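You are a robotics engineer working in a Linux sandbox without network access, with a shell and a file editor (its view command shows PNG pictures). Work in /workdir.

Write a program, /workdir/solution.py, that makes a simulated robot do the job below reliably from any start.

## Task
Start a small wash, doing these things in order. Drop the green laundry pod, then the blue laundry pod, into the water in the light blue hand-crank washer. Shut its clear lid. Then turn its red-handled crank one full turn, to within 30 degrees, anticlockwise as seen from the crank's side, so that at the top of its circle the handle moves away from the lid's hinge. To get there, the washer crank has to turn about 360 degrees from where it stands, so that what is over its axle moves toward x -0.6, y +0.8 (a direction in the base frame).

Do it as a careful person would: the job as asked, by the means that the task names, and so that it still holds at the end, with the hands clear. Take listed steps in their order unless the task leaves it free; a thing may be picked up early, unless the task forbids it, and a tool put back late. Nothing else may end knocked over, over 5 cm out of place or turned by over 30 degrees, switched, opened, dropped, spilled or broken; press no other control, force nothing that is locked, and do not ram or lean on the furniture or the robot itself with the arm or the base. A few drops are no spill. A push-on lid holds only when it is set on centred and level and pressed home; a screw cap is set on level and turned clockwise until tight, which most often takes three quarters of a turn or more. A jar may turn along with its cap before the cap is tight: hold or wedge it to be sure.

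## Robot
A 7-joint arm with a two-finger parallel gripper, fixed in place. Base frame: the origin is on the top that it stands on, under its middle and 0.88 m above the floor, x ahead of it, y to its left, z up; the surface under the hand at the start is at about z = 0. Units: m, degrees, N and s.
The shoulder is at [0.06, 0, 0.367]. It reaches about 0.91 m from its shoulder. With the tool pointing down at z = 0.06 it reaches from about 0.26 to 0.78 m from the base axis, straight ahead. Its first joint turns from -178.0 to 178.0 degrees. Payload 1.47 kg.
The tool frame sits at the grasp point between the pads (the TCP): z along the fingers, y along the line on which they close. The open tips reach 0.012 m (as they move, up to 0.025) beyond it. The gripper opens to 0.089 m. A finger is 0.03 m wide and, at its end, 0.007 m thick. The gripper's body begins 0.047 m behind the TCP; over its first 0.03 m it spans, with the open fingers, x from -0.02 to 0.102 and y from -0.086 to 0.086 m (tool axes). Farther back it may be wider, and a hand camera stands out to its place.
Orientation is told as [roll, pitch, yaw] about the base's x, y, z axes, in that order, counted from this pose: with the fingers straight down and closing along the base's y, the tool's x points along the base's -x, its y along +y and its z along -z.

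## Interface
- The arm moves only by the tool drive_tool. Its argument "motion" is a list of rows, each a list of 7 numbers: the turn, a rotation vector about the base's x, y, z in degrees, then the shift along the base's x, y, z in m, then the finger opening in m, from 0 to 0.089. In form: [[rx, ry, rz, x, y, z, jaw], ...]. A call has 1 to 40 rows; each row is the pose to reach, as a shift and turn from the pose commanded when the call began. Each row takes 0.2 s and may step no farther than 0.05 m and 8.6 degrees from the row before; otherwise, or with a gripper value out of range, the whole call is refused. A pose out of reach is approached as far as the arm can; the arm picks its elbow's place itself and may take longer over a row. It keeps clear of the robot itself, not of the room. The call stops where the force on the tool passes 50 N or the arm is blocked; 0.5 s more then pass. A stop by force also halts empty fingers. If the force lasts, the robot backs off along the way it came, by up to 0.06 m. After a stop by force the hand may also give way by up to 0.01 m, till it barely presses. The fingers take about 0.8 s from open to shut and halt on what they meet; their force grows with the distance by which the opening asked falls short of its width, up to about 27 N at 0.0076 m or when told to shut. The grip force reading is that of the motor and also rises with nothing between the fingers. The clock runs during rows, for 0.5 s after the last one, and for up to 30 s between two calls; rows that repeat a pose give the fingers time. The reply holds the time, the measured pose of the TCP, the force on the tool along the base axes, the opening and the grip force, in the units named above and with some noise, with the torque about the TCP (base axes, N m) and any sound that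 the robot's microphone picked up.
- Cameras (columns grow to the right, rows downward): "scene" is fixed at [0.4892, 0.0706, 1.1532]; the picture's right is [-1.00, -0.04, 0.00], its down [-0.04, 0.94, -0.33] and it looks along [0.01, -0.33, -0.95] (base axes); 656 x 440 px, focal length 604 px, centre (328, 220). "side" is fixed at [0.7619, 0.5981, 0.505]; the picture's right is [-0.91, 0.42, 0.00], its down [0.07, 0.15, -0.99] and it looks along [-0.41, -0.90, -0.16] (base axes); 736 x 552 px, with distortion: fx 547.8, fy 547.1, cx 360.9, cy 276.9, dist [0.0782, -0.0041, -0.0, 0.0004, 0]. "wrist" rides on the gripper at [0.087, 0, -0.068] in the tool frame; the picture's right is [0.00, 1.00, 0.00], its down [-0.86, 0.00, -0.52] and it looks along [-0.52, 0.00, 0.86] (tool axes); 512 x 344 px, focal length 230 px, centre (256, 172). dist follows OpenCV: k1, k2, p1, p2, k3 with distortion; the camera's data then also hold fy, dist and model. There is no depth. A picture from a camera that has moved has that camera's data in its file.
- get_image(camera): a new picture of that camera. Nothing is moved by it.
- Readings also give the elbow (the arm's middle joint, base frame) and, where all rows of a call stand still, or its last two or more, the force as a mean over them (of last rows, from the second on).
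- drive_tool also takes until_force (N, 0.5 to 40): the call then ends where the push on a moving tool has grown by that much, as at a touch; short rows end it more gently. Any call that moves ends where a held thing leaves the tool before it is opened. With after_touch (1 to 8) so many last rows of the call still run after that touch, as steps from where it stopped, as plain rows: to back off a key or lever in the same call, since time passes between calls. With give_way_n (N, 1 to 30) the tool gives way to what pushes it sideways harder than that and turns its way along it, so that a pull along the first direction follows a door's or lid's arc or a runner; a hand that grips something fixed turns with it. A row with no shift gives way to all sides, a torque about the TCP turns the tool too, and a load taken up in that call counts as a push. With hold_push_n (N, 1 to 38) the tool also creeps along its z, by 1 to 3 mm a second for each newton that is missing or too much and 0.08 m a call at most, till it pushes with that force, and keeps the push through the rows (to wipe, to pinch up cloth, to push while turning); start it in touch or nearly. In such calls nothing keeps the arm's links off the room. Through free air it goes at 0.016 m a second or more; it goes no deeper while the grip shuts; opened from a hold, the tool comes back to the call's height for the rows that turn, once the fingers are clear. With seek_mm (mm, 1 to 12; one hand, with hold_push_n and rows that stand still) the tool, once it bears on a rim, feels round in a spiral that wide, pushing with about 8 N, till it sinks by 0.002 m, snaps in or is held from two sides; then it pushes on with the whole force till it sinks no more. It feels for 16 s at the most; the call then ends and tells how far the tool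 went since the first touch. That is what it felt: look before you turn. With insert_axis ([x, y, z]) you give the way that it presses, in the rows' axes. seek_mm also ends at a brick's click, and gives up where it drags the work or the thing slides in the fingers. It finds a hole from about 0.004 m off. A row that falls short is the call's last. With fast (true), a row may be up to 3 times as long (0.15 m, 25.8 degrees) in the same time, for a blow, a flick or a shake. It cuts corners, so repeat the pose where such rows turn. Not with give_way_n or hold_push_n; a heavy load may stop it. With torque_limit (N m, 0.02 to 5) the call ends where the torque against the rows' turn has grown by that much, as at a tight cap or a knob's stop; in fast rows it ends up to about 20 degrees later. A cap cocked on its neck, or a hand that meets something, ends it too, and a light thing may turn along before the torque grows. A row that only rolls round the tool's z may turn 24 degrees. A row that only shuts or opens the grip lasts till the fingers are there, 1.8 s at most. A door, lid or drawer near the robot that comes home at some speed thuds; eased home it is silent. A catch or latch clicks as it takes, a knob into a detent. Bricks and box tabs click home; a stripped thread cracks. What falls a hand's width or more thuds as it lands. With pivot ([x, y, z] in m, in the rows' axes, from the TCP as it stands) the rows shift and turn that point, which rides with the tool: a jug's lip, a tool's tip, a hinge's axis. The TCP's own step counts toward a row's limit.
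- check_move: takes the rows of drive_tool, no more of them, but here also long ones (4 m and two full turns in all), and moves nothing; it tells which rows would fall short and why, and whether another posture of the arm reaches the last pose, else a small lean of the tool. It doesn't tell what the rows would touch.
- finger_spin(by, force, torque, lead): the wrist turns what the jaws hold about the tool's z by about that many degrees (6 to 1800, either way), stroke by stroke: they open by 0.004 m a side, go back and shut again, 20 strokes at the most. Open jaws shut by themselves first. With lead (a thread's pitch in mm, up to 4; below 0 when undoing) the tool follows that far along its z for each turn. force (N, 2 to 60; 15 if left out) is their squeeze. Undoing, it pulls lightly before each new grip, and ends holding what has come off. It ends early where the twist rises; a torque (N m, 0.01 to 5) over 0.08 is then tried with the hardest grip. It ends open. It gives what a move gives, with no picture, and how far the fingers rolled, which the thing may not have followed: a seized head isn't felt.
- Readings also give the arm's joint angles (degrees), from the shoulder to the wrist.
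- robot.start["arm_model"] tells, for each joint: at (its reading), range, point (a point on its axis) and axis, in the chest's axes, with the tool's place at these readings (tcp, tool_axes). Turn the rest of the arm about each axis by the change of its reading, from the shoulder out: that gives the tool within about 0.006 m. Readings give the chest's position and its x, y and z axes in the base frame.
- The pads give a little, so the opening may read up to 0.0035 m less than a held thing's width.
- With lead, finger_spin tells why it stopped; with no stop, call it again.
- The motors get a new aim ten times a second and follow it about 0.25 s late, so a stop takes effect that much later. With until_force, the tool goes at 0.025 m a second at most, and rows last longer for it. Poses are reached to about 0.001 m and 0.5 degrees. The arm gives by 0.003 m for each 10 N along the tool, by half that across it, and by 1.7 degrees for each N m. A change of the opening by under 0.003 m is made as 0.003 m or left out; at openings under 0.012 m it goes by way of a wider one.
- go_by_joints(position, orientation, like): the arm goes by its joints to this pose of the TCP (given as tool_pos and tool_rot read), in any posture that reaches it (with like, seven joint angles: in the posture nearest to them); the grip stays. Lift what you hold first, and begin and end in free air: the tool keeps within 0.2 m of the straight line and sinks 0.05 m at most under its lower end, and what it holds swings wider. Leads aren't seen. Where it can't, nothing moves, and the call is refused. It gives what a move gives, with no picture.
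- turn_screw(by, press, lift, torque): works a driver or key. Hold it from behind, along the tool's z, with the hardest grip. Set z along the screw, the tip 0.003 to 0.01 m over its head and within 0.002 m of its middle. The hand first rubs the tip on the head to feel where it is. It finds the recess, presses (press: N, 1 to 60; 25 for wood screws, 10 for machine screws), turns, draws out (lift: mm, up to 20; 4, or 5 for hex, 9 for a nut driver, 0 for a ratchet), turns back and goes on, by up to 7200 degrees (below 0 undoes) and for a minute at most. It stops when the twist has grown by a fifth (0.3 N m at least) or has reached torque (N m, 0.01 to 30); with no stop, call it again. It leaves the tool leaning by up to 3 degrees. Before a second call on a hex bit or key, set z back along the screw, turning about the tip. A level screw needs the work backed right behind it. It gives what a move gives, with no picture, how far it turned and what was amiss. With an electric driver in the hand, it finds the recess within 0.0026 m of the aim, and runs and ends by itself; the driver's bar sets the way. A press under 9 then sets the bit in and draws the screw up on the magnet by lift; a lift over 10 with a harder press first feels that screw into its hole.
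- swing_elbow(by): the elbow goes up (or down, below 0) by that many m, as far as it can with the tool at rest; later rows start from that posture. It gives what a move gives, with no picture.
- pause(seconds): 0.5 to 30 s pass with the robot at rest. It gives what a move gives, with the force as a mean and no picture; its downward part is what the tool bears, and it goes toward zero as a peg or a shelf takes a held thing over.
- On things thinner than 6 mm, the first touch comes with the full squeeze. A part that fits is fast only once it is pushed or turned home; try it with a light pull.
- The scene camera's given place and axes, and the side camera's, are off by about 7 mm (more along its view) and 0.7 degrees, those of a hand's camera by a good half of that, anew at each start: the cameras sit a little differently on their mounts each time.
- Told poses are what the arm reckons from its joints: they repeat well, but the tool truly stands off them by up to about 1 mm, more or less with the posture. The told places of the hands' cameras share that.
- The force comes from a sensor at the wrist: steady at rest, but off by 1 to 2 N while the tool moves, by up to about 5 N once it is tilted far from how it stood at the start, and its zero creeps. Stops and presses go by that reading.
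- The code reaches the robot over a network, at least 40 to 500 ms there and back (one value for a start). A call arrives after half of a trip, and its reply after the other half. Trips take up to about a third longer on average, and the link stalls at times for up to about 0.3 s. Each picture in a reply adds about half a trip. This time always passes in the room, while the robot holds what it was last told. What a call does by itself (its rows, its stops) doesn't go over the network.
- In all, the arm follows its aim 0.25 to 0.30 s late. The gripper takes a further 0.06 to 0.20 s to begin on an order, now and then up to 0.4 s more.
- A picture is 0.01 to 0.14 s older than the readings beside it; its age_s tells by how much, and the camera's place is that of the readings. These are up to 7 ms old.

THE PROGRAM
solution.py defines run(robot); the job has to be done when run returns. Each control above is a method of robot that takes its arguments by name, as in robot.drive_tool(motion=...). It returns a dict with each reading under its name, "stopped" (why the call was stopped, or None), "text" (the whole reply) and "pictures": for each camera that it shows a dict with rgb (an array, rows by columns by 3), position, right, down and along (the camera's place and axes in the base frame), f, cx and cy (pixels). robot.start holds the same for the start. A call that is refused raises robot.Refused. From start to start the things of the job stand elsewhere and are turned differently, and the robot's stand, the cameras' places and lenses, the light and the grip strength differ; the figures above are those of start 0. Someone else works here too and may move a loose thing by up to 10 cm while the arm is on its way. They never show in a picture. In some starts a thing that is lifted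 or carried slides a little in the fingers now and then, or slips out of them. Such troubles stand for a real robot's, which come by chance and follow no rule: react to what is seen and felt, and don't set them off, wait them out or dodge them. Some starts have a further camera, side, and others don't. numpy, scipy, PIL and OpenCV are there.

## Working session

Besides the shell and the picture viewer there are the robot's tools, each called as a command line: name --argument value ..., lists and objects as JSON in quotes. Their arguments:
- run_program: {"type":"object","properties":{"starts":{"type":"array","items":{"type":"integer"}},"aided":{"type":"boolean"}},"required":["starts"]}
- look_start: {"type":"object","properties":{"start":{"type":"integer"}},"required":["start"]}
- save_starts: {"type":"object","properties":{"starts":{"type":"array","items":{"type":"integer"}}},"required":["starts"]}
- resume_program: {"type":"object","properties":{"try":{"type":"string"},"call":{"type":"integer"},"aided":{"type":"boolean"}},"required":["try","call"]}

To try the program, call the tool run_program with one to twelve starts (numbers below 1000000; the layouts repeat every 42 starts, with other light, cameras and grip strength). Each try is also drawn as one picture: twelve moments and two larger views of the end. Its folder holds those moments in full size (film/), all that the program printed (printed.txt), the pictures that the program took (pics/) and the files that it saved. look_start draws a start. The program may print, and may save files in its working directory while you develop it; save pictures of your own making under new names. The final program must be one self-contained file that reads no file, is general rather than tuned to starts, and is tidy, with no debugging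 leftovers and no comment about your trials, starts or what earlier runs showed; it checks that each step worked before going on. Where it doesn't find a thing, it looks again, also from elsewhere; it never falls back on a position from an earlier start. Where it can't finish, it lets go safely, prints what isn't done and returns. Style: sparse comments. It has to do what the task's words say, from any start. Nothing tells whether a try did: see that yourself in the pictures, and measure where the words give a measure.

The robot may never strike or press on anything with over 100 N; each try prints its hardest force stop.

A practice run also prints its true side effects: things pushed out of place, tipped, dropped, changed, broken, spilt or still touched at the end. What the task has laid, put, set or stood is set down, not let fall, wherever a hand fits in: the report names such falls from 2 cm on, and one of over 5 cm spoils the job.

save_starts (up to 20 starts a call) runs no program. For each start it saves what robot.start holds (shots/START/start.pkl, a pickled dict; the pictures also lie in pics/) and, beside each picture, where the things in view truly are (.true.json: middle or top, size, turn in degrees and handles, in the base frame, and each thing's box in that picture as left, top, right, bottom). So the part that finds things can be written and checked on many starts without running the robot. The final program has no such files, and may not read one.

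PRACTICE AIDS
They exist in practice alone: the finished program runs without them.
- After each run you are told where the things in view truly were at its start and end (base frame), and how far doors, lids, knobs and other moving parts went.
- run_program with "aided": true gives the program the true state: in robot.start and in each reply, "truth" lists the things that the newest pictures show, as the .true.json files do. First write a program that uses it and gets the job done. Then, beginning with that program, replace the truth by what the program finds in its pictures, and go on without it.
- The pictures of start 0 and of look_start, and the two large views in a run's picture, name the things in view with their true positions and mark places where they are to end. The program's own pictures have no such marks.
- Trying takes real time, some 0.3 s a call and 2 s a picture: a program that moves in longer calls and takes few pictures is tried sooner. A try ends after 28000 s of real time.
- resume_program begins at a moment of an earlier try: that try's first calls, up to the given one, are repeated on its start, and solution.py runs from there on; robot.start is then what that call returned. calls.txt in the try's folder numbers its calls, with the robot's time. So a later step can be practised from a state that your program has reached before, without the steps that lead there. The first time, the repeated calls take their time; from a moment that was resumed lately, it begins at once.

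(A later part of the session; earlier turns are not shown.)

run_program --starts '[1092,1093,1094,1095,1096,1099,1101,1103,1104,1105,1106,1107]'

```text
start 1092: the program ran to its end; ended at 421 s after 211 calls; force stops 0; side effects: none; picture: runs/069_start1092/film.png
truly, at the start (base frame, m): laundry pod middle [0.336, -0.144, 0.009], turned 90.0 degrees; hand-crank washer middle [0.557, -0.168, 0.109], turned -144.0 degrees; laundry pod middle [0.231, -0.2, 0.009], turned 54.0 degrees; hand-crank washer lid middle [0.606, -0.231, 0.333], turned to 74.7 degrees (shut 0.0, open 100.0); washer crank middle [0.422, -0.256, 0.201], turned to -0.0 degrees (shut 0.0, open 360.0); floor cleaner bottle middle [0.09, -0.309, 0.709], turned 172.0 degrees; floor cleaner bottle middle [0.091, -0.382, 0.709], turned 175.0 degrees; floor cleaner bottle cap middle [0.09, -0.309, 0.822], turned 172.0 degrees; dryer sheet box middle [0.722, -0.305, 0.635], turned -179.0 degrees; drain cleaner bottle middle [-0.004, -0.309, 0.699], turned 179.0 degrees; floor cleaner bottle cap middle [0.091, -0.382, 0.822], turned 175.0 degrees; colour sheet box middle [0.722, -0.37, 0.635], turned -178.0 degrees; drain cleaner bottle cap middle [-0.004, -0.309, 0.802], turned 179.0 degrees
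truly, at the end (base frame, m): laundry pod middle [0.563, -0.218, 0.102], turned -29.0 degrees; hand-crank washer middle [0.556, -0.168, 0.109], turned -144.0 degrees; laundry pod middle [0.606, -0.141, 0.102], turned -24.0 degrees; hand-crank washer lid middle [0.552, -0.158, 0.218], turned to -0.0 degrees (shut 0.0, open 100.0); washer crank middle [0.422, -0.256, 0.201], turned to 358.8 degrees (shut 0.0, open 360.0); dryer sheet box middle [0.722, -0.305, 0.635], turned -179.0 degrees; detergent dispenser pump middle [0.21, -0.342, 0.22], slid to -0.0 (shut 0.0, open 0.014); colour sheet box middle [0.722, -0.37, 0.635], turned -178.0 degrees; colour sheet box middle [0.722, -0.436, 0.635], turned 178.0 degrees
truly, parts that move: hand-crank washer lid turns from 0 (shut) to 100 (open) degrees: 74.7 at the start, -0 to 74.7 on the way, -0 at the end; washer crank turns from 0 (shut) to 360 (open) degrees: -0 at the start, -0 to 358.8 on the way, 358.8 at the end; detergent dispenser pump slides from 0 (shut) to 14 (open) mm: -0 at the start, -0 to -0 on the way, -0 at the end; right laundry drawer slides from 0 (shut) to 420 (open) mm: 0 at the start, 0 to 0 on the way, 0 at the end; spin dryer lid turns from 0 (shut) to 100 (open) degrees: -0 at the start, -0 to -0 on the way, -0 at the end
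Done: drop in the green pod
Done: drop in the blue pod
Done: shut the lid
Done: turn the crank

start 1093: the program ran to its end; ended at 276 s after 148 calls; force stops 0; side effects: none; picture: runs/069_start1093/film.png
truly, at the start (base frame, m): laundry pod middle [0.217, -0.027, 0.009], turned 61.0 degrees; hand-crank washer middle [0.665, -0.023, 0.109], turned 150.0 degrees; laundry pod middle [0.367, -0.144, 0.009], turned 82.0 degrees; hand-crank washer lid middle [0.627, -0.094, 0.333], turned to 74.7 degrees (shut 0.0, open 100.0); washer crank middle [0.531, 0.066, 0.201], turned to -0.0 degrees (shut 0.0, open 360.0)
truly, at the end (base frame, m): laundry pod middle [0.702, 0.046, 0.102], turned 3.0 degrees; hand-crank washer middle [0.665, -0.023, 0.109], turned 150.0 degrees; laundry pod middle [0.616, -0.058, 0.103], turned 84.0 degrees; hand-crank washer lid middle [0.672, -0.015, 0.218], turned to -0.0 degrees (shut 0.0, open 100.0); washer crank middle [0.53, 0.064, 0.201], turned to 356.8 degrees (shut 0.0, open 360.0)
truly, parts that move: hand-crank washer lid turns from 0 (shut) to 100 (open) degrees: 74.7 at the start, -0 to 74.7 on the way, -0 at the end; washer crank turns from 0 (shut) to 360 (open) degrees: -0 at the start, -0 to 356.8 on the way, 356.8 at the end; detergent dispenser pump slides from 0 (shut) to 14 (open) mm: -0 at the start, -0 to -0 on the way, -0 at the end; top centre laundry drawer slides from 0 (shut) to 420 (open) mm: 0 at the start, 0 to 0 on the way, 0 at the end; spin dryer power switch turns from 0 (shut) to 12 (open) degrees: -0 at the start, -0 to -0 on the way, -0 at the end; middle centre laundry drawer slides from 0 (shut) to 420 (open) mm: 0 at the start, 0 to 0 on the way, 0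 at the end
Done: drop in the green pod
Done: drop in the blue pod
Done: shut the lid
Done: turn the crank

start 1094: the program ran to its end; ended at 318 s after 137 calls; force stops 0; side effects: none; picture: runs/069_start1094/film.png
truly, at the start (base frame, m): laundry pod middle [0.332, -0.124, 0.009], turned -65.0 degrees; hand-crank washer middle [0.678, -0.096, 0.109], turned 111.0 degrees; laundry pod middle [0.22, -0.157, 0.009], turned 121.0 degrees; hand-crank washer lid middle [0.604, -0.127, 0.333], turned to 74.7 degrees (shut 0.0, open 100.0); washer crank middle [0.63, 0.057, 0.201], turned to -0.0 degrees (shut 0.0, open 360.0); floor cleaner bottle middle [0.09, -0.309, 0.709], turned 172.0 degrees; floor cleaner bottle middle [0.091, -0.382, 0.709], turned 175.0 degrees; drain cleaner bottle middle [-0.004, -0.309, 0.699], turned 179.0 degrees; drain cleaner bottle middle [-0.004, -0.38, 0.699], turned -178.0 degrees; toilet cleaner bottle middle [-0.096, -0.312, 0.692], turned 171.0 degrees; drain cleaner bottle cap middle [-0.004, -0.38, 0.802], turned -178.0 degrees; detergent dispenser pump middle [0.21, -0.342, 0.22], slid to -0.0 (shut 0.0, open 0.014); toilet cleaner bottle middle [-0.092, -0.375, 0.692], turned -180.0 degrees
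truly, at the end (base frame, m): laundry pod middle [0.681, -0.167, 0.103], turned 76.0 degrees; hand-crank washer middle [0.678, -0.096, 0.109], turned 111.0 degrees; laundry pod middle [0.709, -0.125, 0.103], turned -25.0 degrees; hand-crank washer lid middle [0.689, -0.095, 0.218], turned to -0.0 degrees (shut 0.0, open 100.0); washer crank middle [0.628, 0.057, 0.201], turned to 357.5 degrees (shut 0.0, open 360.0); dryer sheet box middle [0.722, -0.305, 0.635], turned -179.0 degrees; salt block middle [0.864, -0.313, 0.62], turned -177.0 degrees; colour sheet box middle [0.722, -0.37, 0.635], turned -178.0 degrees; colour sheet box middle [0.722, -0.436, 0.635], turned 178.0 degrees; dryer sheet box middle [0.859, -0.389, 0.635], turned -176.0 degrees
truly, parts that move: hand-crank washer lid turns from 0 (shut) to 100 (open) degrees: 74.7 at the start, -0 to 74.7 on the way, -0 at the end; washer crank turns from 0 (shut) to 360 (open) degrees: -0 at the start, -0 to 357.5 on the way, 357.5 at the end; detergent dispenser pump slides from 0 (shut) to 14 (open) mm: -0 at the start, -0 to -0 on the way, -0 at the end; top centre laundry drawer slides from 0 (shut) to 420 (open) mm: 0 at the start, 0 to 0 on the way, 0 at the end; right laundry drawer slides from 0 (shut) to 420 (open) mm: 0 at the start, 0 to 0 on the way, 0 at the end; spin dryer power switch turns from 0 (shut) to 12 (open) degrees: -0 at the start, -0 to -0 on the way, -0 at the end; spin dryer lid turns from 0 (shut) to 100 (open) degrees: -0 at the start, -0 to -0 on the way, -0 at the end
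Done: drop in the green pod
Done: drop in the blue pod
Done: shut the lid
Done: turn the crank

start 1095: the program ran to its end; ended at 269 s after 139 calls; force stops 0; side effects: none; picture: runs/069_start1095/film.png
truly, at the start (base frame, m): laundry pod middle [0.282, 0.029, 0.009], turned 172.0 degrees; hand-crank washer middle [0.58, -0.231, 0.109], turned 145.0 degrees; laundry pod middle [0.219, -0.059, 0.009], turned -133.0 degrees; hand-crank washer lid middle [0.536, -0.299, 0.333], turned to 74.7 degrees (shut 0.0, open 100.0); washer crank middle [0.453, -0.132, 0.201], turned to -0.0 degrees (shut 0.0, open 360.0); floor cleaner bottle middle [0.09, -0.309, 0.709], turned 172.0 degrees; dryer sheet box middle [0.722, -0.305, 0.635], turned -179.0 degrees; floor cleaner bottle middle [0.091, -0.382, 0.709], turned 175.0 degrees; colour sheet box middle [0.722, -0.37, 0.635], turned -178.0 degrees; drain cleaner bottle middle [-0.004, -0.309, 0.699], turned 179.0 degrees
truly, at the end (base frame, m): laundry pod middle [0.598, -0.155, 0.103], turned -88.0 degrees; hand-crank washer middle [0.58, -0.231, 0.109], turned 145.0 degrees; laundry pod middle [0.652, -0.244, 0.102], turned 143.0 degrees; hand-crank washer lid middle [0.587, -0.224, 0.218], turned to -0.0 degrees (shut 0.0, open 100.0); washer crank middle [0.452, -0.134, 0.201], turned to 357.9 degrees (shut 0.0, open 360.0); dryer sheet box middle [0.722, -0.305, 0.635], turned -179.0 degrees; colour sheet box middle [0.722, -0.37, 0.635], turned -178.0 degrees; detergent dispenser pump middle [0.21, -0.342, 0.22], slid to -0.0 (shut 0.0, open 0.014); colour sheet box middle [0.722, -0.436, 0.635], turned 178.0 degrees; salt block middle [0.864, -0.313, 0.62], turned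 -177.0 degrees
truly, parts that move: hand-crank washer lid turns from 0 (shut) to 100 (open) degrees: 74.7 at the start, -0 to 74.7 on the way, -0 at the end; washer crank turns from 0 (shut) to 360 (open) degrees: -0 at the start, -0 to 357.9 on the way, 357.9 at the end; detergent dispenser pump slides from 0 (shut) to 14 (open) mm: -0 at the start, -0 to -0 on the way, -0 at the end; top centre laundry drawer slides from 0 (shut) to 420 (open) mm: 0 at the start, 0 to 0 on the way, 0 at the end; right laundry drawer slides from 0 (shut) to 420 (open) mm: 0 at the start, 0 to 0 on the way, 0 at the end; spin dryer power switch turns from 0 (shut) to 12 (open) degrees: -0 at the start, -0 to -0 on the way, -0 at the end
Done: drop in the green pod
Done: drop in the blue pod
Done: shut the lid
Done: turn the crank

start 1096: the program ran to its end; ended at 276 s after 156 calls; force stops 0; side effects: none; picture: runs/069_start1096/film.png
truly, at the start (base frame, m): laundry pod middle [0.426, -0.126, 0.009], turned -65.0 degrees; hand-crank washer middle [0.696, -0.039, 0.109], turned 118.0 degrees; laundry pod middle [0.273, 0.037, 0.009], turned 105.0 degrees; hand-crank washer lid middle [0.626, -0.079, 0.333], turned to 74.7 degrees (shut 0.0, open 100.0); washer crank middle [0.628, 0.107, 0.201], turned to -0.0 degrees (shut 0.0, open 360.0)
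truly, at the end (base frame, m): laundry pod middle [0.717, -0.016, 0.102], turned -92.0 degrees; hand-crank washer middle [0.696, -0.039, 0.109], turned 118.0 degrees; laundry pod middle [0.768, -0.071, 0.102], turned -28.0 degrees; hand-crank washer lid middle [0.706, -0.037, 0.218], turned to -0.0 degrees (shut 0.0, open 100.0); washer crank middle [0.626, 0.106, 0.201], turned to 357.3 degrees (shut 0.0, open 360.0); dryer sheet box middle [0.722, -0.255, 0.635], turned -179.0 degrees; salt block middle [0.864, -0.263, 0.62], turned -177.0 degrees; colour sheet box middle [0.722, -0.32, 0.635], turned -178.0 degrees
truly, parts that move: hand-crank washer lid turns from 0 (shut) to 100 (open) degrees: 74.7 at the start, -0 to 74.7 on the way, -0 at the end; washer crank turns from 0 (shut) to 360 (open) degrees: -0 at the start, -0 to 357.3 on the way, 357.3 at the end; detergent dispenser pump slides from 0 (shut) to 14 (open) mm: -0 at the start, -0 to -0 on the way, -0 at the end; spin dryer power switch turns from 0 (shut) to 12 (open) degrees: -0 at the start, -0 to -0 on the way, -0 at the end; spin dryer lid turns from 0 (shut) to 100 (open) degrees: -0 at the start, -0 to -0 on the way, -0 at the end; spin dryer drum turns from 0 (shut) to 360 (open) degrees: -0 at the start, -0 to -0 on the way, -0 at the end; right laundry drawer slides from 0 (shut) to 420 (open) mm: 0 at the start, 0 to 0 on the way, 0 at the end
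Done: drop in the green pod
Done: drop in the blue pod
Done: shut the lid
Done: turn the crank

start 1099: the program ran to its end; ended at 341 s after 184 calls; force stops 0; side effects: none; picture: runs/069_start1099/film.png
truly, at the start (base frame, m): laundry pod middle [0.279, -0.112, 0.009], turned 75.0 degrees; hand-crank washer middle [0.652, -0.068, 0.109], turned 74.0 degrees; laundry pod middle [0.374, 0.123, 0.009], turned -98.0 degrees; hand-crank washer lid middle [0.574, -0.048, 0.333], turned to 74.7 degrees (shut 0.0, open 100.0); washer crank middle [0.706, 0.083, 0.201], turned to -0.0 degrees (shut 0.0, open 360.0)
truly, at the end (base frame, m): laundry pod middle [0.691, -0.015, 0.103], turned -128.0 degrees; hand-crank washer middle [0.652, -0.068, 0.109], turned 73.0 degrees; laundry pod middle [0.692, -0.071, 0.103], turned -140.0 degrees; hand-crank washer lid middle [0.661, -0.073, 0.218], turned to -0.0 degrees (shut 0.0, open 100.0); washer crank middle [0.704, 0.084, 0.201], turned to 357.1 degrees (shut 0.0, open 360.0); dryer sheet box middle [0.672, -0.255, 0.635], turned -179.0 degrees; salt block middle [0.814, -0.263, 0.62], turned -177.0 degrees; colour sheet box middle [0.672, -0.32, 0.635], turned -178.0 degrees; dryer sheet box middle [0.809, -0.339, 0.635], turned -176.0 degrees; spin dryer lid middle [1.06, -0.189, 0.281], turned to -0.0 degrees (shut 0.0, open 100.0); colour sheet box middle [0.672, -0.386, 0.635], turned 178.0 degrees
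truly, parts that move: hand-crank washer lid turns from 0 (shut) to 100 (open) degrees: 74.7 at the start, -0 to 74.7 on the way, -0 at the end; washer crank turns from 0 (shut) to 360 (open) degrees: -0 at the start, -0.8 to 357.1 on the way, 357.1 at the end; top centre laundry drawer slides from 0 (shut) to 420 (open) mm: 0 at the start, 0 to 0 on the way, 0 at the end; detergent dispenser pump slides from 0 (shut) to 14 (open) mm: -0 at the start, -0 to -0 on the way, -0 at the end; spin dryer power switch turns from 0 (shut) to 12 (open) degrees: -0 at the start, -0 to -0 on the way, -0 at the end; spin dryer lid turns from 0 (shut) to 100 (open) degrees: -0 at the start, -0 to -0 on the way, -0 at the end; spin dryer drum turns from 0 (shut) to 360 (open) degrees: -0 at the start, -0 to -0 on the way, -0 at the end; left laundry drawer slides from 0 (shut) to 420 (open) mm: 0 at the start, 0 to 0 on the way, 0 at the end
Done: drop in the green pod
Done: drop in the blue pod
Done: shut the lid
Done: turn the crank

start 1101: the program ran to its end; ended at 338 s after 169 calls; force stops 0; side effects: none; picture: runs/069_start1101/film.png
truly, at the start (base frame, m): laundry pod middle [0.339, -0.165, 0.009], turned -70.0 degrees; hand-crank washer middle [0.63, -0.168, 0.109], turned -162.0 degrees; laundry pod middle [0.494, 0.089, 0.009], turned 69.0 degrees; hand-crank washer lid middle [0.657, -0.243, 0.333], turned to 74.7 degrees (shut 0.0, open 100.0); washer crank middle [0.474, -0.208, 0.201], turned to -0.0 degrees (shut 0.0, open 360.0); floor cleaner bottle middle [0.04, -0.309, 0.709], turned 172.0 degrees; dryer sheet box middle [0.672, -0.305, 0.635], turned -179.0 degrees; floor cleaner bottle middle [0.041, -0.382, 0.709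], turned 175.0 degrees; colour sheet box middle [0.672, -0.37, 0.635], turned -178.0 degrees; floor cleaner bottle cap middle [0.04, -0.309, 0.822], turned 172.0 degrees; colour sheet box middle [0.672, -0.436, 0.635], turned 178.0 degrees; drain cleaner bottle middle [-0.054, -0.309, 0.699], turned 179.0 degrees
truly, at the end (base frame, m): laundry pod middle [0.651, -0.113, 0.102], turned -64.0 degrees; hand-crank washer middle [0.629, -0.168, 0.109], turned -162.0 degrees; laundry pod middle [0.563, -0.132, 0.103], turned -81.0 degrees; hand-crank washer lid middle [0.629, -0.157, 0.218], turned to -0.0 degrees (shut 0.0, open 100.0); washer crank middle [0.475, -0.211, 0.201], turned to 357.3 degrees (shut 0.0, open 360.0); dryer sheet box middle [0.672, -0.305, 0.635], turned -179.0 degrees; colour sheet box middle [0.672, -0.37, 0.635], turned -178.0 degrees; salt block middle [0.814, -0.313, 0.62], turned -177.0 degrees; colour sheet box middle [0.672, -0.436, 0.635], turned 178.0 degrees; dryer sheet box middle [0.809, -0.389, 0.635], turned -176.0 degrees
truly, parts that move: hand-crank washer lid turns from 0 (shut) to 100 (open) degrees: 74.7 at the start, -0 to 74.7 on the way, -0 at the end; washer crank turns from 0 (shut) to 360 (open) degrees: -0 at the start, -0 to 357.3 on the way, 357.3 at the end; detergent dispenser pump slides from 0 (shut) to 14 (open) mm: -0 at the start, -0 to -0 on the way, -0 at the end; top centre laundry drawer slides from 0 (shut) to 420 (open) mm: 0 at the start, 0 to 0 on the way, 0 at the end; middle centre laundry drawer slides from 0 (shut) to 420 (open) mm: 0 at the start, 0 to 0 on the way, 0 at the end; spin dryer power switch turns from 0 (shut) to 12 (open) degrees: -0 at the start, -0 to -0 on the way, -0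 at the end; spin dryer drum turns from 0 (shut) to 360 (open) degrees: -0 at the start, -0 to -0 on the way, -0 at the end; spin dryer lid turns from 0 (shut) to 100 (open) degrees: -0 at the start, -0 to -0 on the way, -0 at the end
Done: drop in the green pod
Done: drop in the blue pod
Done: shut the lid
Done: turn the crank

start 1103: the program ran to its end; ended at 280 s after 153 calls; force stops 0; side effects: none; picture: runs/069_start1103/film.png
truly, at the start (base frame, m): laundry pod middle [0.234, 0.065, 0.009], turned -76.0 degrees; hand-crank washer middle [0.505, -0.046, 0.109], turned 157.0 degrees; laundry pod middle [0.275, -0.204, 0.009], turned -178.0 degrees; hand-crank washer lid middle [0.475, -0.12, 0.333], turned to 74.7 degrees (shut 0.0, open 100.0); washer crank middle [0.361, 0.027, 0.201], turned to -0.0 degrees (shut 0.0, open 360.0); floor cleaner bottle middle [0.09, -0.309, 0.709], turned 172.0 degrees
truly, at the end (base frame, m): laundry pod middle [0.49, -0.052, 0.103], turned -116.0 degrees; hand-crank washer middle [0.505, -0.046, 0.109], turned 157.0 degrees; laundry pod middle [0.544, -0.022, 0.103], turned 115.0 degrees; hand-crank washer lid middle [0.511, -0.037, 0.218], turned to -0.0 degrees (shut 0.0, open 100.0); washer crank middle [0.36, 0.023, 0.201], turned to 355.2 degrees (shut 0.0, open 360.0)
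truly, parts that move: hand-crank washer lid turns from 0 (shut) to 100 (open) degrees: 74.7 at the start, -0 to 74.7 on the way, -0 at the end; washer crank turns from 0 (shut) to 360 (open) degrees: -0 at the start, -0.2 to 355.2 on the way, 355.2 at the end; top centre laundry drawer slides from 0 (shut) to 420 (open) mm: 0 at the start, 0 to 0 on the way, 0 at the end; right laundry drawer slides from 0 (shut) to 420 (open) mm: 0 at the start, 0 to 0 on the way, 0 at the end; detergent dispenser pump slides from 0 (shut) to 14 (open) mm: -0 at the start, -0 to -0 on the way, -0 at the end
Done: drop in the green pod
Done: drop in the blue pod
Done: shut the lid
Done: turn the crank

start 1104: the program ran to its end; ended at 602 s after 241 calls; force stops 0; side effects: none; picture: runs/069_start1104/film.png
truly, at the start (base frame, m): laundry pod middle [0.247, 0.026, 0.009], turned -173.0 degrees; hand-crank washer middle [0.606, -0.193, 0.109], turned -6.0 degrees; laundry pod middle [0.267, -0.095, 0.009], turned 30.0 degrees; hand-crank washer lid middle [0.612, -0.113, 0.333], turned to 74.7 degrees (shut 0.0, open 100.0); washer crank middle [0.765, -0.218, 0.201], turned to -0.0 degrees (shut 0.0, open 360.0)
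truly, at the end (base frame, m): laundry pod middle [0.632, -0.152, 0.103], turned -43.0 degrees; hand-crank washer middle [0.606, -0.193, 0.109], turned -6.0 degrees; laundry pod middle [0.651, -0.22, 0.103], turned 60.0 degrees; hand-crank washer lid middle [0.603, -0.203, 0.218], turned to -0.0 degrees (shut 0.0, open 100.0); washer crank middle [0.766, -0.215, 0.201], turned to 355.8 degrees (shut 0.0, open 360.0); dryer sheet box middle [0.672, -0.305, 0.635], turned -179.0 degrees; colour sheet box middle [0.672, -0.37, 0.635], turned -178.0 degrees; salt block middle [0.814, -0.313, 0.62], turned -177.0 degrees; dryer sheet box middle [0.809, -0.389, 0.635], turned -176.0 degrees
truly, parts that move: hand-crank washer lid turns from 0 (shut) to 100 (open) degrees: 74.7 at the start, -0 to 74.7 on the way, -0 at the end; washer crank turns from 0 (shut) to 360 (open) degrees: -0 at the start, -0.3 to 355.8 on the way, 355.8 at the end; detergent dispenser pump slides from 0 (shut) to 14 (open) mm: -0 at the start, -0 to -0 on the way, -0 at the end; top centre laundry drawer slides from 0 (shut) to 420 (open) mm: 0 at the start, 0 to 0 on the way, 0 at the end; right laundry drawer slides from 0 (shut) to 420 (open) mm: 0 at the start, 0 to 0 on the way, 0 at the end; spin dryer lid turns from 0 (shut) to 100 (open) degrees: -0 at the start, -0 to -0 on the way, -0 at the end; spin dryer power switch turns from 0 (shut) to 12 (open) degrees: -0 at the start, -0 to -0 on the way, -0 at the end; spin dryer drum turns from 0 (shut) to 360 (open) degrees: -0 at the start, -0 to -0 on the way, -0 at the end
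Done: drop in the green pod
Done: drop in the blue pod
Done: shut the lid
Done: turn the crank

start 1105: the program ran to its end; ended at 441 s after 207 calls; force stops 0; side effects: none; picture: runs/069_start1105/film.png
truly, at the start (base frame, m): laundry pod middle [0.364, -0.377, 0.009], turned -159.0 degrees; hand-crank washer middle [0.444, -0.57, 0.109], turned -146.0 degrees; laundry pod middle [0.225, -0.123, 0.009], turned -89.0 degrees; hand-crank washer lid middle [0.491, -0.635, 0.333], turned to 74.7 degrees (shut 0.0, open 100.0); washer crank middle [0.305, -0.651, 0.201], turned to -0.0 degrees (shut 0.0, open 360.0)
truly, at the end (base frame, m): laundry pod middle [0.37, -0.549, 0.102], turned 77.0 degrees; hand-crank washer middle [0.444, -0.57, 0.109], turned -146.0 degrees; laundry pod middle [0.429, -0.616, 0.103], turned 16.0 degrees; hand-crank washer lid middle [0.44, -0.56, 0.218], turned to -0.0 degrees (shut 0.0, open 100.0); washer crank middle [0.308, -0.655, 0.201], turned to 354.7 degrees (shut 0.0, open 360.0); dryer sheet box middle [0.295, -0.726, 0.635], turned 136.0 degrees; colour sheet box middle [0.249, -0.772, 0.635], turned 137.0 degrees; salt block middle [0.39, -0.832, 0.62], turned 138.0 degrees; colour sheet box middle [0.202, -0.819, 0.635], turned 133.0 degrees; dryer sheet box middle [0.333, -0.882, 0.635], turned 139.0 degrees
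truly, parts that move: hand-crank washer lid turns from 0 (shut) to 100 (open) degrees: 74.7 at the start, -0 to 74.7 on the way, -0 at the end; washer crank turns from 0 (shut) to 360 (open) degrees: -0 at the start, -0 to 354.7 on the way, 354.7 at the end; top centre laundry drawer slides from 0 (shut) to 420 (open) mm: 0 at the start, 0 to 0 on the way, 0 at the end; detergent dispenser pump slides from 0 (shut) to 14 (open) mm: -0 at the start, -0 to -0 on the way, -0 at the end; spin dryer power switch turns from 0 (shut) to 12 (open) degrees: -0 at the start, -0 to -0 on the way, -0 at the end; right laundry drawer slides from 0 (shut) to 420 (open) mm: 0 at the start, 0 to 0 on the way, 0 at the end; spin dryer drum turns from 0 (shut) to 360 (open) degrees: -0 at the start, -0 to -0 on the way, -0 at the end; spin dryer lid turns from 0 (shut) to 100 (open) degrees: -0 at the start, -0 to -0 on the way, -0 at the end
Done: drop in the green pod
Done: drop in the blue pod
Done: shut the lid
Done: turn the crank

start 1106: the program ran to its end; ended at 438 s after 201 calls; force stops 0; side effects: none; picture: runs/069_start1106/film.png
truly, at the start (base frame, m): laundry pod middle [0.339, -0.015, 0.009], turned 137.0 degrees; hand-crank washer middle [0.625, -0.059, 0.109], turned -47.0 degrees; laundry pod middle [0.369, -0.084, 0.009], turned 3.0 degrees; hand-crank washer lid middle [0.682, -0.002, 0.333], turned to 74.7 degrees (shut 0.0, open 100.0); washer crank middle [0.729, -0.182, 0.201], turned to -0.0 degrees (shut 0.0, open 360.0); floor cleaner bottle middle [0.09, -0.309, 0.709], turned 172.0 degrees
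truly, at the end (base frame, m): laundry pod middle [0.578, -0.006, 0.102], turned 82.0 degrees; hand-crank washer middle [0.626, -0.059, 0.109], turned -46.0 degrees; laundry pod middle [0.64, -0.025, 0.103], turned 52.0 degrees; hand-crank washer lid middle [0.617, -0.064, 0.218], turned to -0.0 degrees (shut 0.0, open 100.0); washer crank middle [0.732, -0.18, 0.201], turned to 357.0 degrees (shut 0.0, open 360.0); dryer sheet box middle [0.722, -0.305, 0.635], turned -179.0 degrees; colour sheet box middle [0.722, -0.37, 0.635], turned -178.0 degrees; salt block middle [0.864, -0.313, 0.62], turned -177.0 degrees; colour sheet box middle [0.722, -0.436, 0.635], turned 178.0 degrees; dryer sheet box middle [0.859, -0.389, 0.635], turned -176.0 degrees
truly, parts that move: hand-crank washer lid turns from 0 (shut) to 100 (open) degrees: 74.7 at the start, -0 to 74.7 on the way, -0 at the end; washer crank turns from 0 (shut) to 360 (open) degrees: -0 at the start, -0 to 357 on the way, 357 at the end; top centre laundry drawer slides from 0 (shut) to 420 (open) mm: 0 at the start, 0 to 0 on the way, 0 at the end; detergent dispenser pump slides from 0 (shut) to 14 (open) mm: -0 at the start, -0 to -0 on the way, -0 at the end; middle centre laundry drawer slides from 0 (shut) to 420 (open) mm: 0 at the start, 0 to 0 on the way, 0 at the end; spin dryer power switch turns from 0 (shut) to 12 (open) degrees: -0 at the start, -0 to -0 on the way, -0 at the end; spin dryer lid turns from 0 (shut) to 100 (open) degrees: -0 at the start, -0 to -0 on the way, -0 at the end; spin dryer drum turns from 0 (shut) to 360 (open) degrees: -0 at the start, -0 to -0 on the way, -0 at the end
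Done: drop in the green pod
Done: drop in the blue pod
Done: shut the lid
Done: turn the crank

start 1107: the program ran to its end; ended at 396 s after 176 calls; force stops 0; side effects: none; picture: runs/069_start1107/film.png
truly, at the start (base frame, m): laundry pod middle [0.285, -0.021, 0.009], turned -52.0 degrees; hand-crank washer middle [0.606, -0.205, 0.109], turned -172.0 degrees; laundry pod middle [0.549, 0.005, 0.009], turned 38.0 degrees; hand-crank washer lid middle [0.619, -0.284, 0.333], turned to 74.7 degrees (shut 0.0, open 100.0); washer crank middle [0.445, -0.217, 0.201], turned to -0.0 degrees (shut 0.0, open 360.0); floor cleaner bottle middle [0.04, -0.309, 0.709], turned 172.0 degrees; floor cleaner bottle middle [0.041, -0.382, 0.709], turned 175.0 degrees; drain cleaner bottle middle [-0.054, -0.309, 0.699], turned 179.0 degrees; floor cleaner bottle cap middle [0.041, -0.382, 0.822], turned 175.0 degrees; dryer sheet box middle [0.672, -0.305, 0.635], turned -179.0 degrees
truly, at the end (base frame, m): laundry pod middle [0.617, -0.132, 0.102], turned 117.0 degrees; hand-crank washer middle [0.606, -0.205, 0.109], turned -172.0 degrees; laundry pod middle [0.568, -0.223, 0.103], turned 131.0 degrees; hand-crank washer lid middle [0.607, -0.194, 0.218], turned to -0.0 degrees (shut 0.0, open 100.0); washer crank middle [0.446, -0.22, 0.201], turned to 356.0 degrees (shut 0.0, open 360.0); dryer sheet box middle [0.672, -0.305, 0.635], turned -179.0 degrees; colour sheet box middle [0.672, -0.37, 0.635], turned -178.0 degrees; salt block middle [0.814, -0.313, 0.62], turned -177.0 degrees; colour sheet box middle [0.672, -0.436, 0.635], turned 178.0 degrees; dryer sheet box middle [0.809, -0.389, 0.635], turned -176.0 degrees
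truly, parts that move: hand-crank washer lid turns from 0 (shut) to 100 (open) degrees: 74.7 at the start, -0 to 74.7 on the way, -0 at the end; washer crank turns from 0 (shut) to 360 (open) degrees: -0 at the start, -0.3 to 356 on the way, 356 at the end; top centre laundry drawer slides from 0 (shut) to 420 (open) mm: 0 at the start, 0 to 0 on the way, 0 at the end; detergent dispenser pump slides from 0 (shut) to 14 (open) mm: -0 at the start, -0 to -0 on the way, -0 at the end; right laundry drawer slides from 0 (shut) to 420 (open) mm: 0 at the start, 0 to 0 on the way, 0 at the end; spin dryer power switch turns from 0 (shut) to 12 (open) degrees: -0 at the start, -0 to -0 on the way, -0 at the end; middle centre laundry drawer slides from 0 (shut) to 420 (open) mm: 0 at the start, 0 to 0 on the way, 0 at the end; spin dryer lid turns from 0 (shut) to 100 (open) degrees: -0 at the start, -0 to -0 on the way, -0 at the end
Done: drop in the green pod
Done: drop in the blue pod
Done: shut the lid
Done: turn the crank
```

```bash
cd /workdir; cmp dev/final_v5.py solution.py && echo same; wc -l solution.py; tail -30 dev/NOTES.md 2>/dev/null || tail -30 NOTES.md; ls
```

```text
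same
1864 solution.py
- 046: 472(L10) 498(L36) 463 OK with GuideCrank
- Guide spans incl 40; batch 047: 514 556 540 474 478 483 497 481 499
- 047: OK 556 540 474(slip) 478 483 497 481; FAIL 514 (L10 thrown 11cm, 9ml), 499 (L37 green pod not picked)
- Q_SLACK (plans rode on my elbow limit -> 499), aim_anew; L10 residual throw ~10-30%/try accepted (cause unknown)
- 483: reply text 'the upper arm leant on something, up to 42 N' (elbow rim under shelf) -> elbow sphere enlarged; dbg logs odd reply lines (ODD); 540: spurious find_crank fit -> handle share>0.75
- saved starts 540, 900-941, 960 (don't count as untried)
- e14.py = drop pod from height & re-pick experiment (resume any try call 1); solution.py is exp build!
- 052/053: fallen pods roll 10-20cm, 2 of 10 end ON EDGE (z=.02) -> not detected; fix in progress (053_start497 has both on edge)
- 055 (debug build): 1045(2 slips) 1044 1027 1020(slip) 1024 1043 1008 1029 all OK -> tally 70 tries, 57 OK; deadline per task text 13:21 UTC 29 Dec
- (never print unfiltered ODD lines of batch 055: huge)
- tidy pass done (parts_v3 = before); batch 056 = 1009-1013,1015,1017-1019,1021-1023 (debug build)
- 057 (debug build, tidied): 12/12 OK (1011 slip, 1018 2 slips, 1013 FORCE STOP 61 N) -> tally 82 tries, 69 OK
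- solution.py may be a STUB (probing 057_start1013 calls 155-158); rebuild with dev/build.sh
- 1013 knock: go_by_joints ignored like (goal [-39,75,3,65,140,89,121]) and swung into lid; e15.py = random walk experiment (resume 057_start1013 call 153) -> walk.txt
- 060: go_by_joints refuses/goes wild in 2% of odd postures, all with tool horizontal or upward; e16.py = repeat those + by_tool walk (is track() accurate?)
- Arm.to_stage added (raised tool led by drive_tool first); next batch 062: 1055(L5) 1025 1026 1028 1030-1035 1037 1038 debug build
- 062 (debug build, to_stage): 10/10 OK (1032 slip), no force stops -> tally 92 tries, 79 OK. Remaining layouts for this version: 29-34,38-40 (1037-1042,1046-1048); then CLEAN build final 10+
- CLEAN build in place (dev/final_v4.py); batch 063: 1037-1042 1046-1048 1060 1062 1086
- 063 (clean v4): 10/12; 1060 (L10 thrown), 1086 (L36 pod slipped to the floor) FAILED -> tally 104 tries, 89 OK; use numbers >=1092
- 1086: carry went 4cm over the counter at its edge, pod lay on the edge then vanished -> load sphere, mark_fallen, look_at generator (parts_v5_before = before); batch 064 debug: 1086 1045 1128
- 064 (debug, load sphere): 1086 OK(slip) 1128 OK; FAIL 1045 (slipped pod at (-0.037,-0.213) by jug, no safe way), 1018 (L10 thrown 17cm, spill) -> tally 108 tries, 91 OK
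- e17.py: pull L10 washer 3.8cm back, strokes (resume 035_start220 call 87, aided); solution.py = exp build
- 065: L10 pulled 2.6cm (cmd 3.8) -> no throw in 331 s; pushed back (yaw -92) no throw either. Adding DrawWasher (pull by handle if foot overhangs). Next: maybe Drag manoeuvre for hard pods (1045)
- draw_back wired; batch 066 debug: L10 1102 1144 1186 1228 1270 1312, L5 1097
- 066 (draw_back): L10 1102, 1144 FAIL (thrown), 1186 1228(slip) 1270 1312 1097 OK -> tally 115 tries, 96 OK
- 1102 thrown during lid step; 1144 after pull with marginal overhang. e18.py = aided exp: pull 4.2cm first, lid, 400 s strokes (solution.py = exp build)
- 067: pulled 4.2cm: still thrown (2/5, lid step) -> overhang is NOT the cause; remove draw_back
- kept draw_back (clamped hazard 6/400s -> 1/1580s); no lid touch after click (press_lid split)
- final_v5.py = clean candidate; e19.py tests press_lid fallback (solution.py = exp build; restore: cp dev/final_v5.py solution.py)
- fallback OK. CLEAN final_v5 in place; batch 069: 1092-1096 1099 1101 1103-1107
NOTES.md
dev
pics
runs
shots
solution.py
start0
```

```bash
cd /workdir; grep -n "#" solution.py | head -80; grep -n "open(\|np.load\|pickle\|imwrite\|truth" solution.py
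```

```text
59:# ---------------------------------------------------------------- kinematics
134:# ---------------------------------------------------------------- shapes and clearance
140:# Link (-1 is the base, 7 the tool), two ends, radius, number of spheres.
182:# The robot's own stand, in the base frame. Boxes are two corners, posts are x, y, radius, top.
188:# The workplace in its own frame: x along the wall from the sink, y out from the wall.
211:# The washer in its own frame: x along the crank's axle, y toward the lid's hinge.
380:# ---------------------------------------------------------------- planning
873:# ---------------------------------------------------------------- pictures
948:# ---------------------------------------------------------------- finding the workplace
950:# Hue, its spread, least saturation, and the box in the workplace's frame that shows that colour.
1071:# ---------------------------------------------------------------- finding the washer and the pods
1290:# ---------------------------------------------------------------- moving
1410:# ---------------------------------------------------------------- the job
1434:    # -- getting about
1482:    # -- finding things
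1599:    # -- the pods
1718:    # -- the lid
1753:    # -- the crank
```

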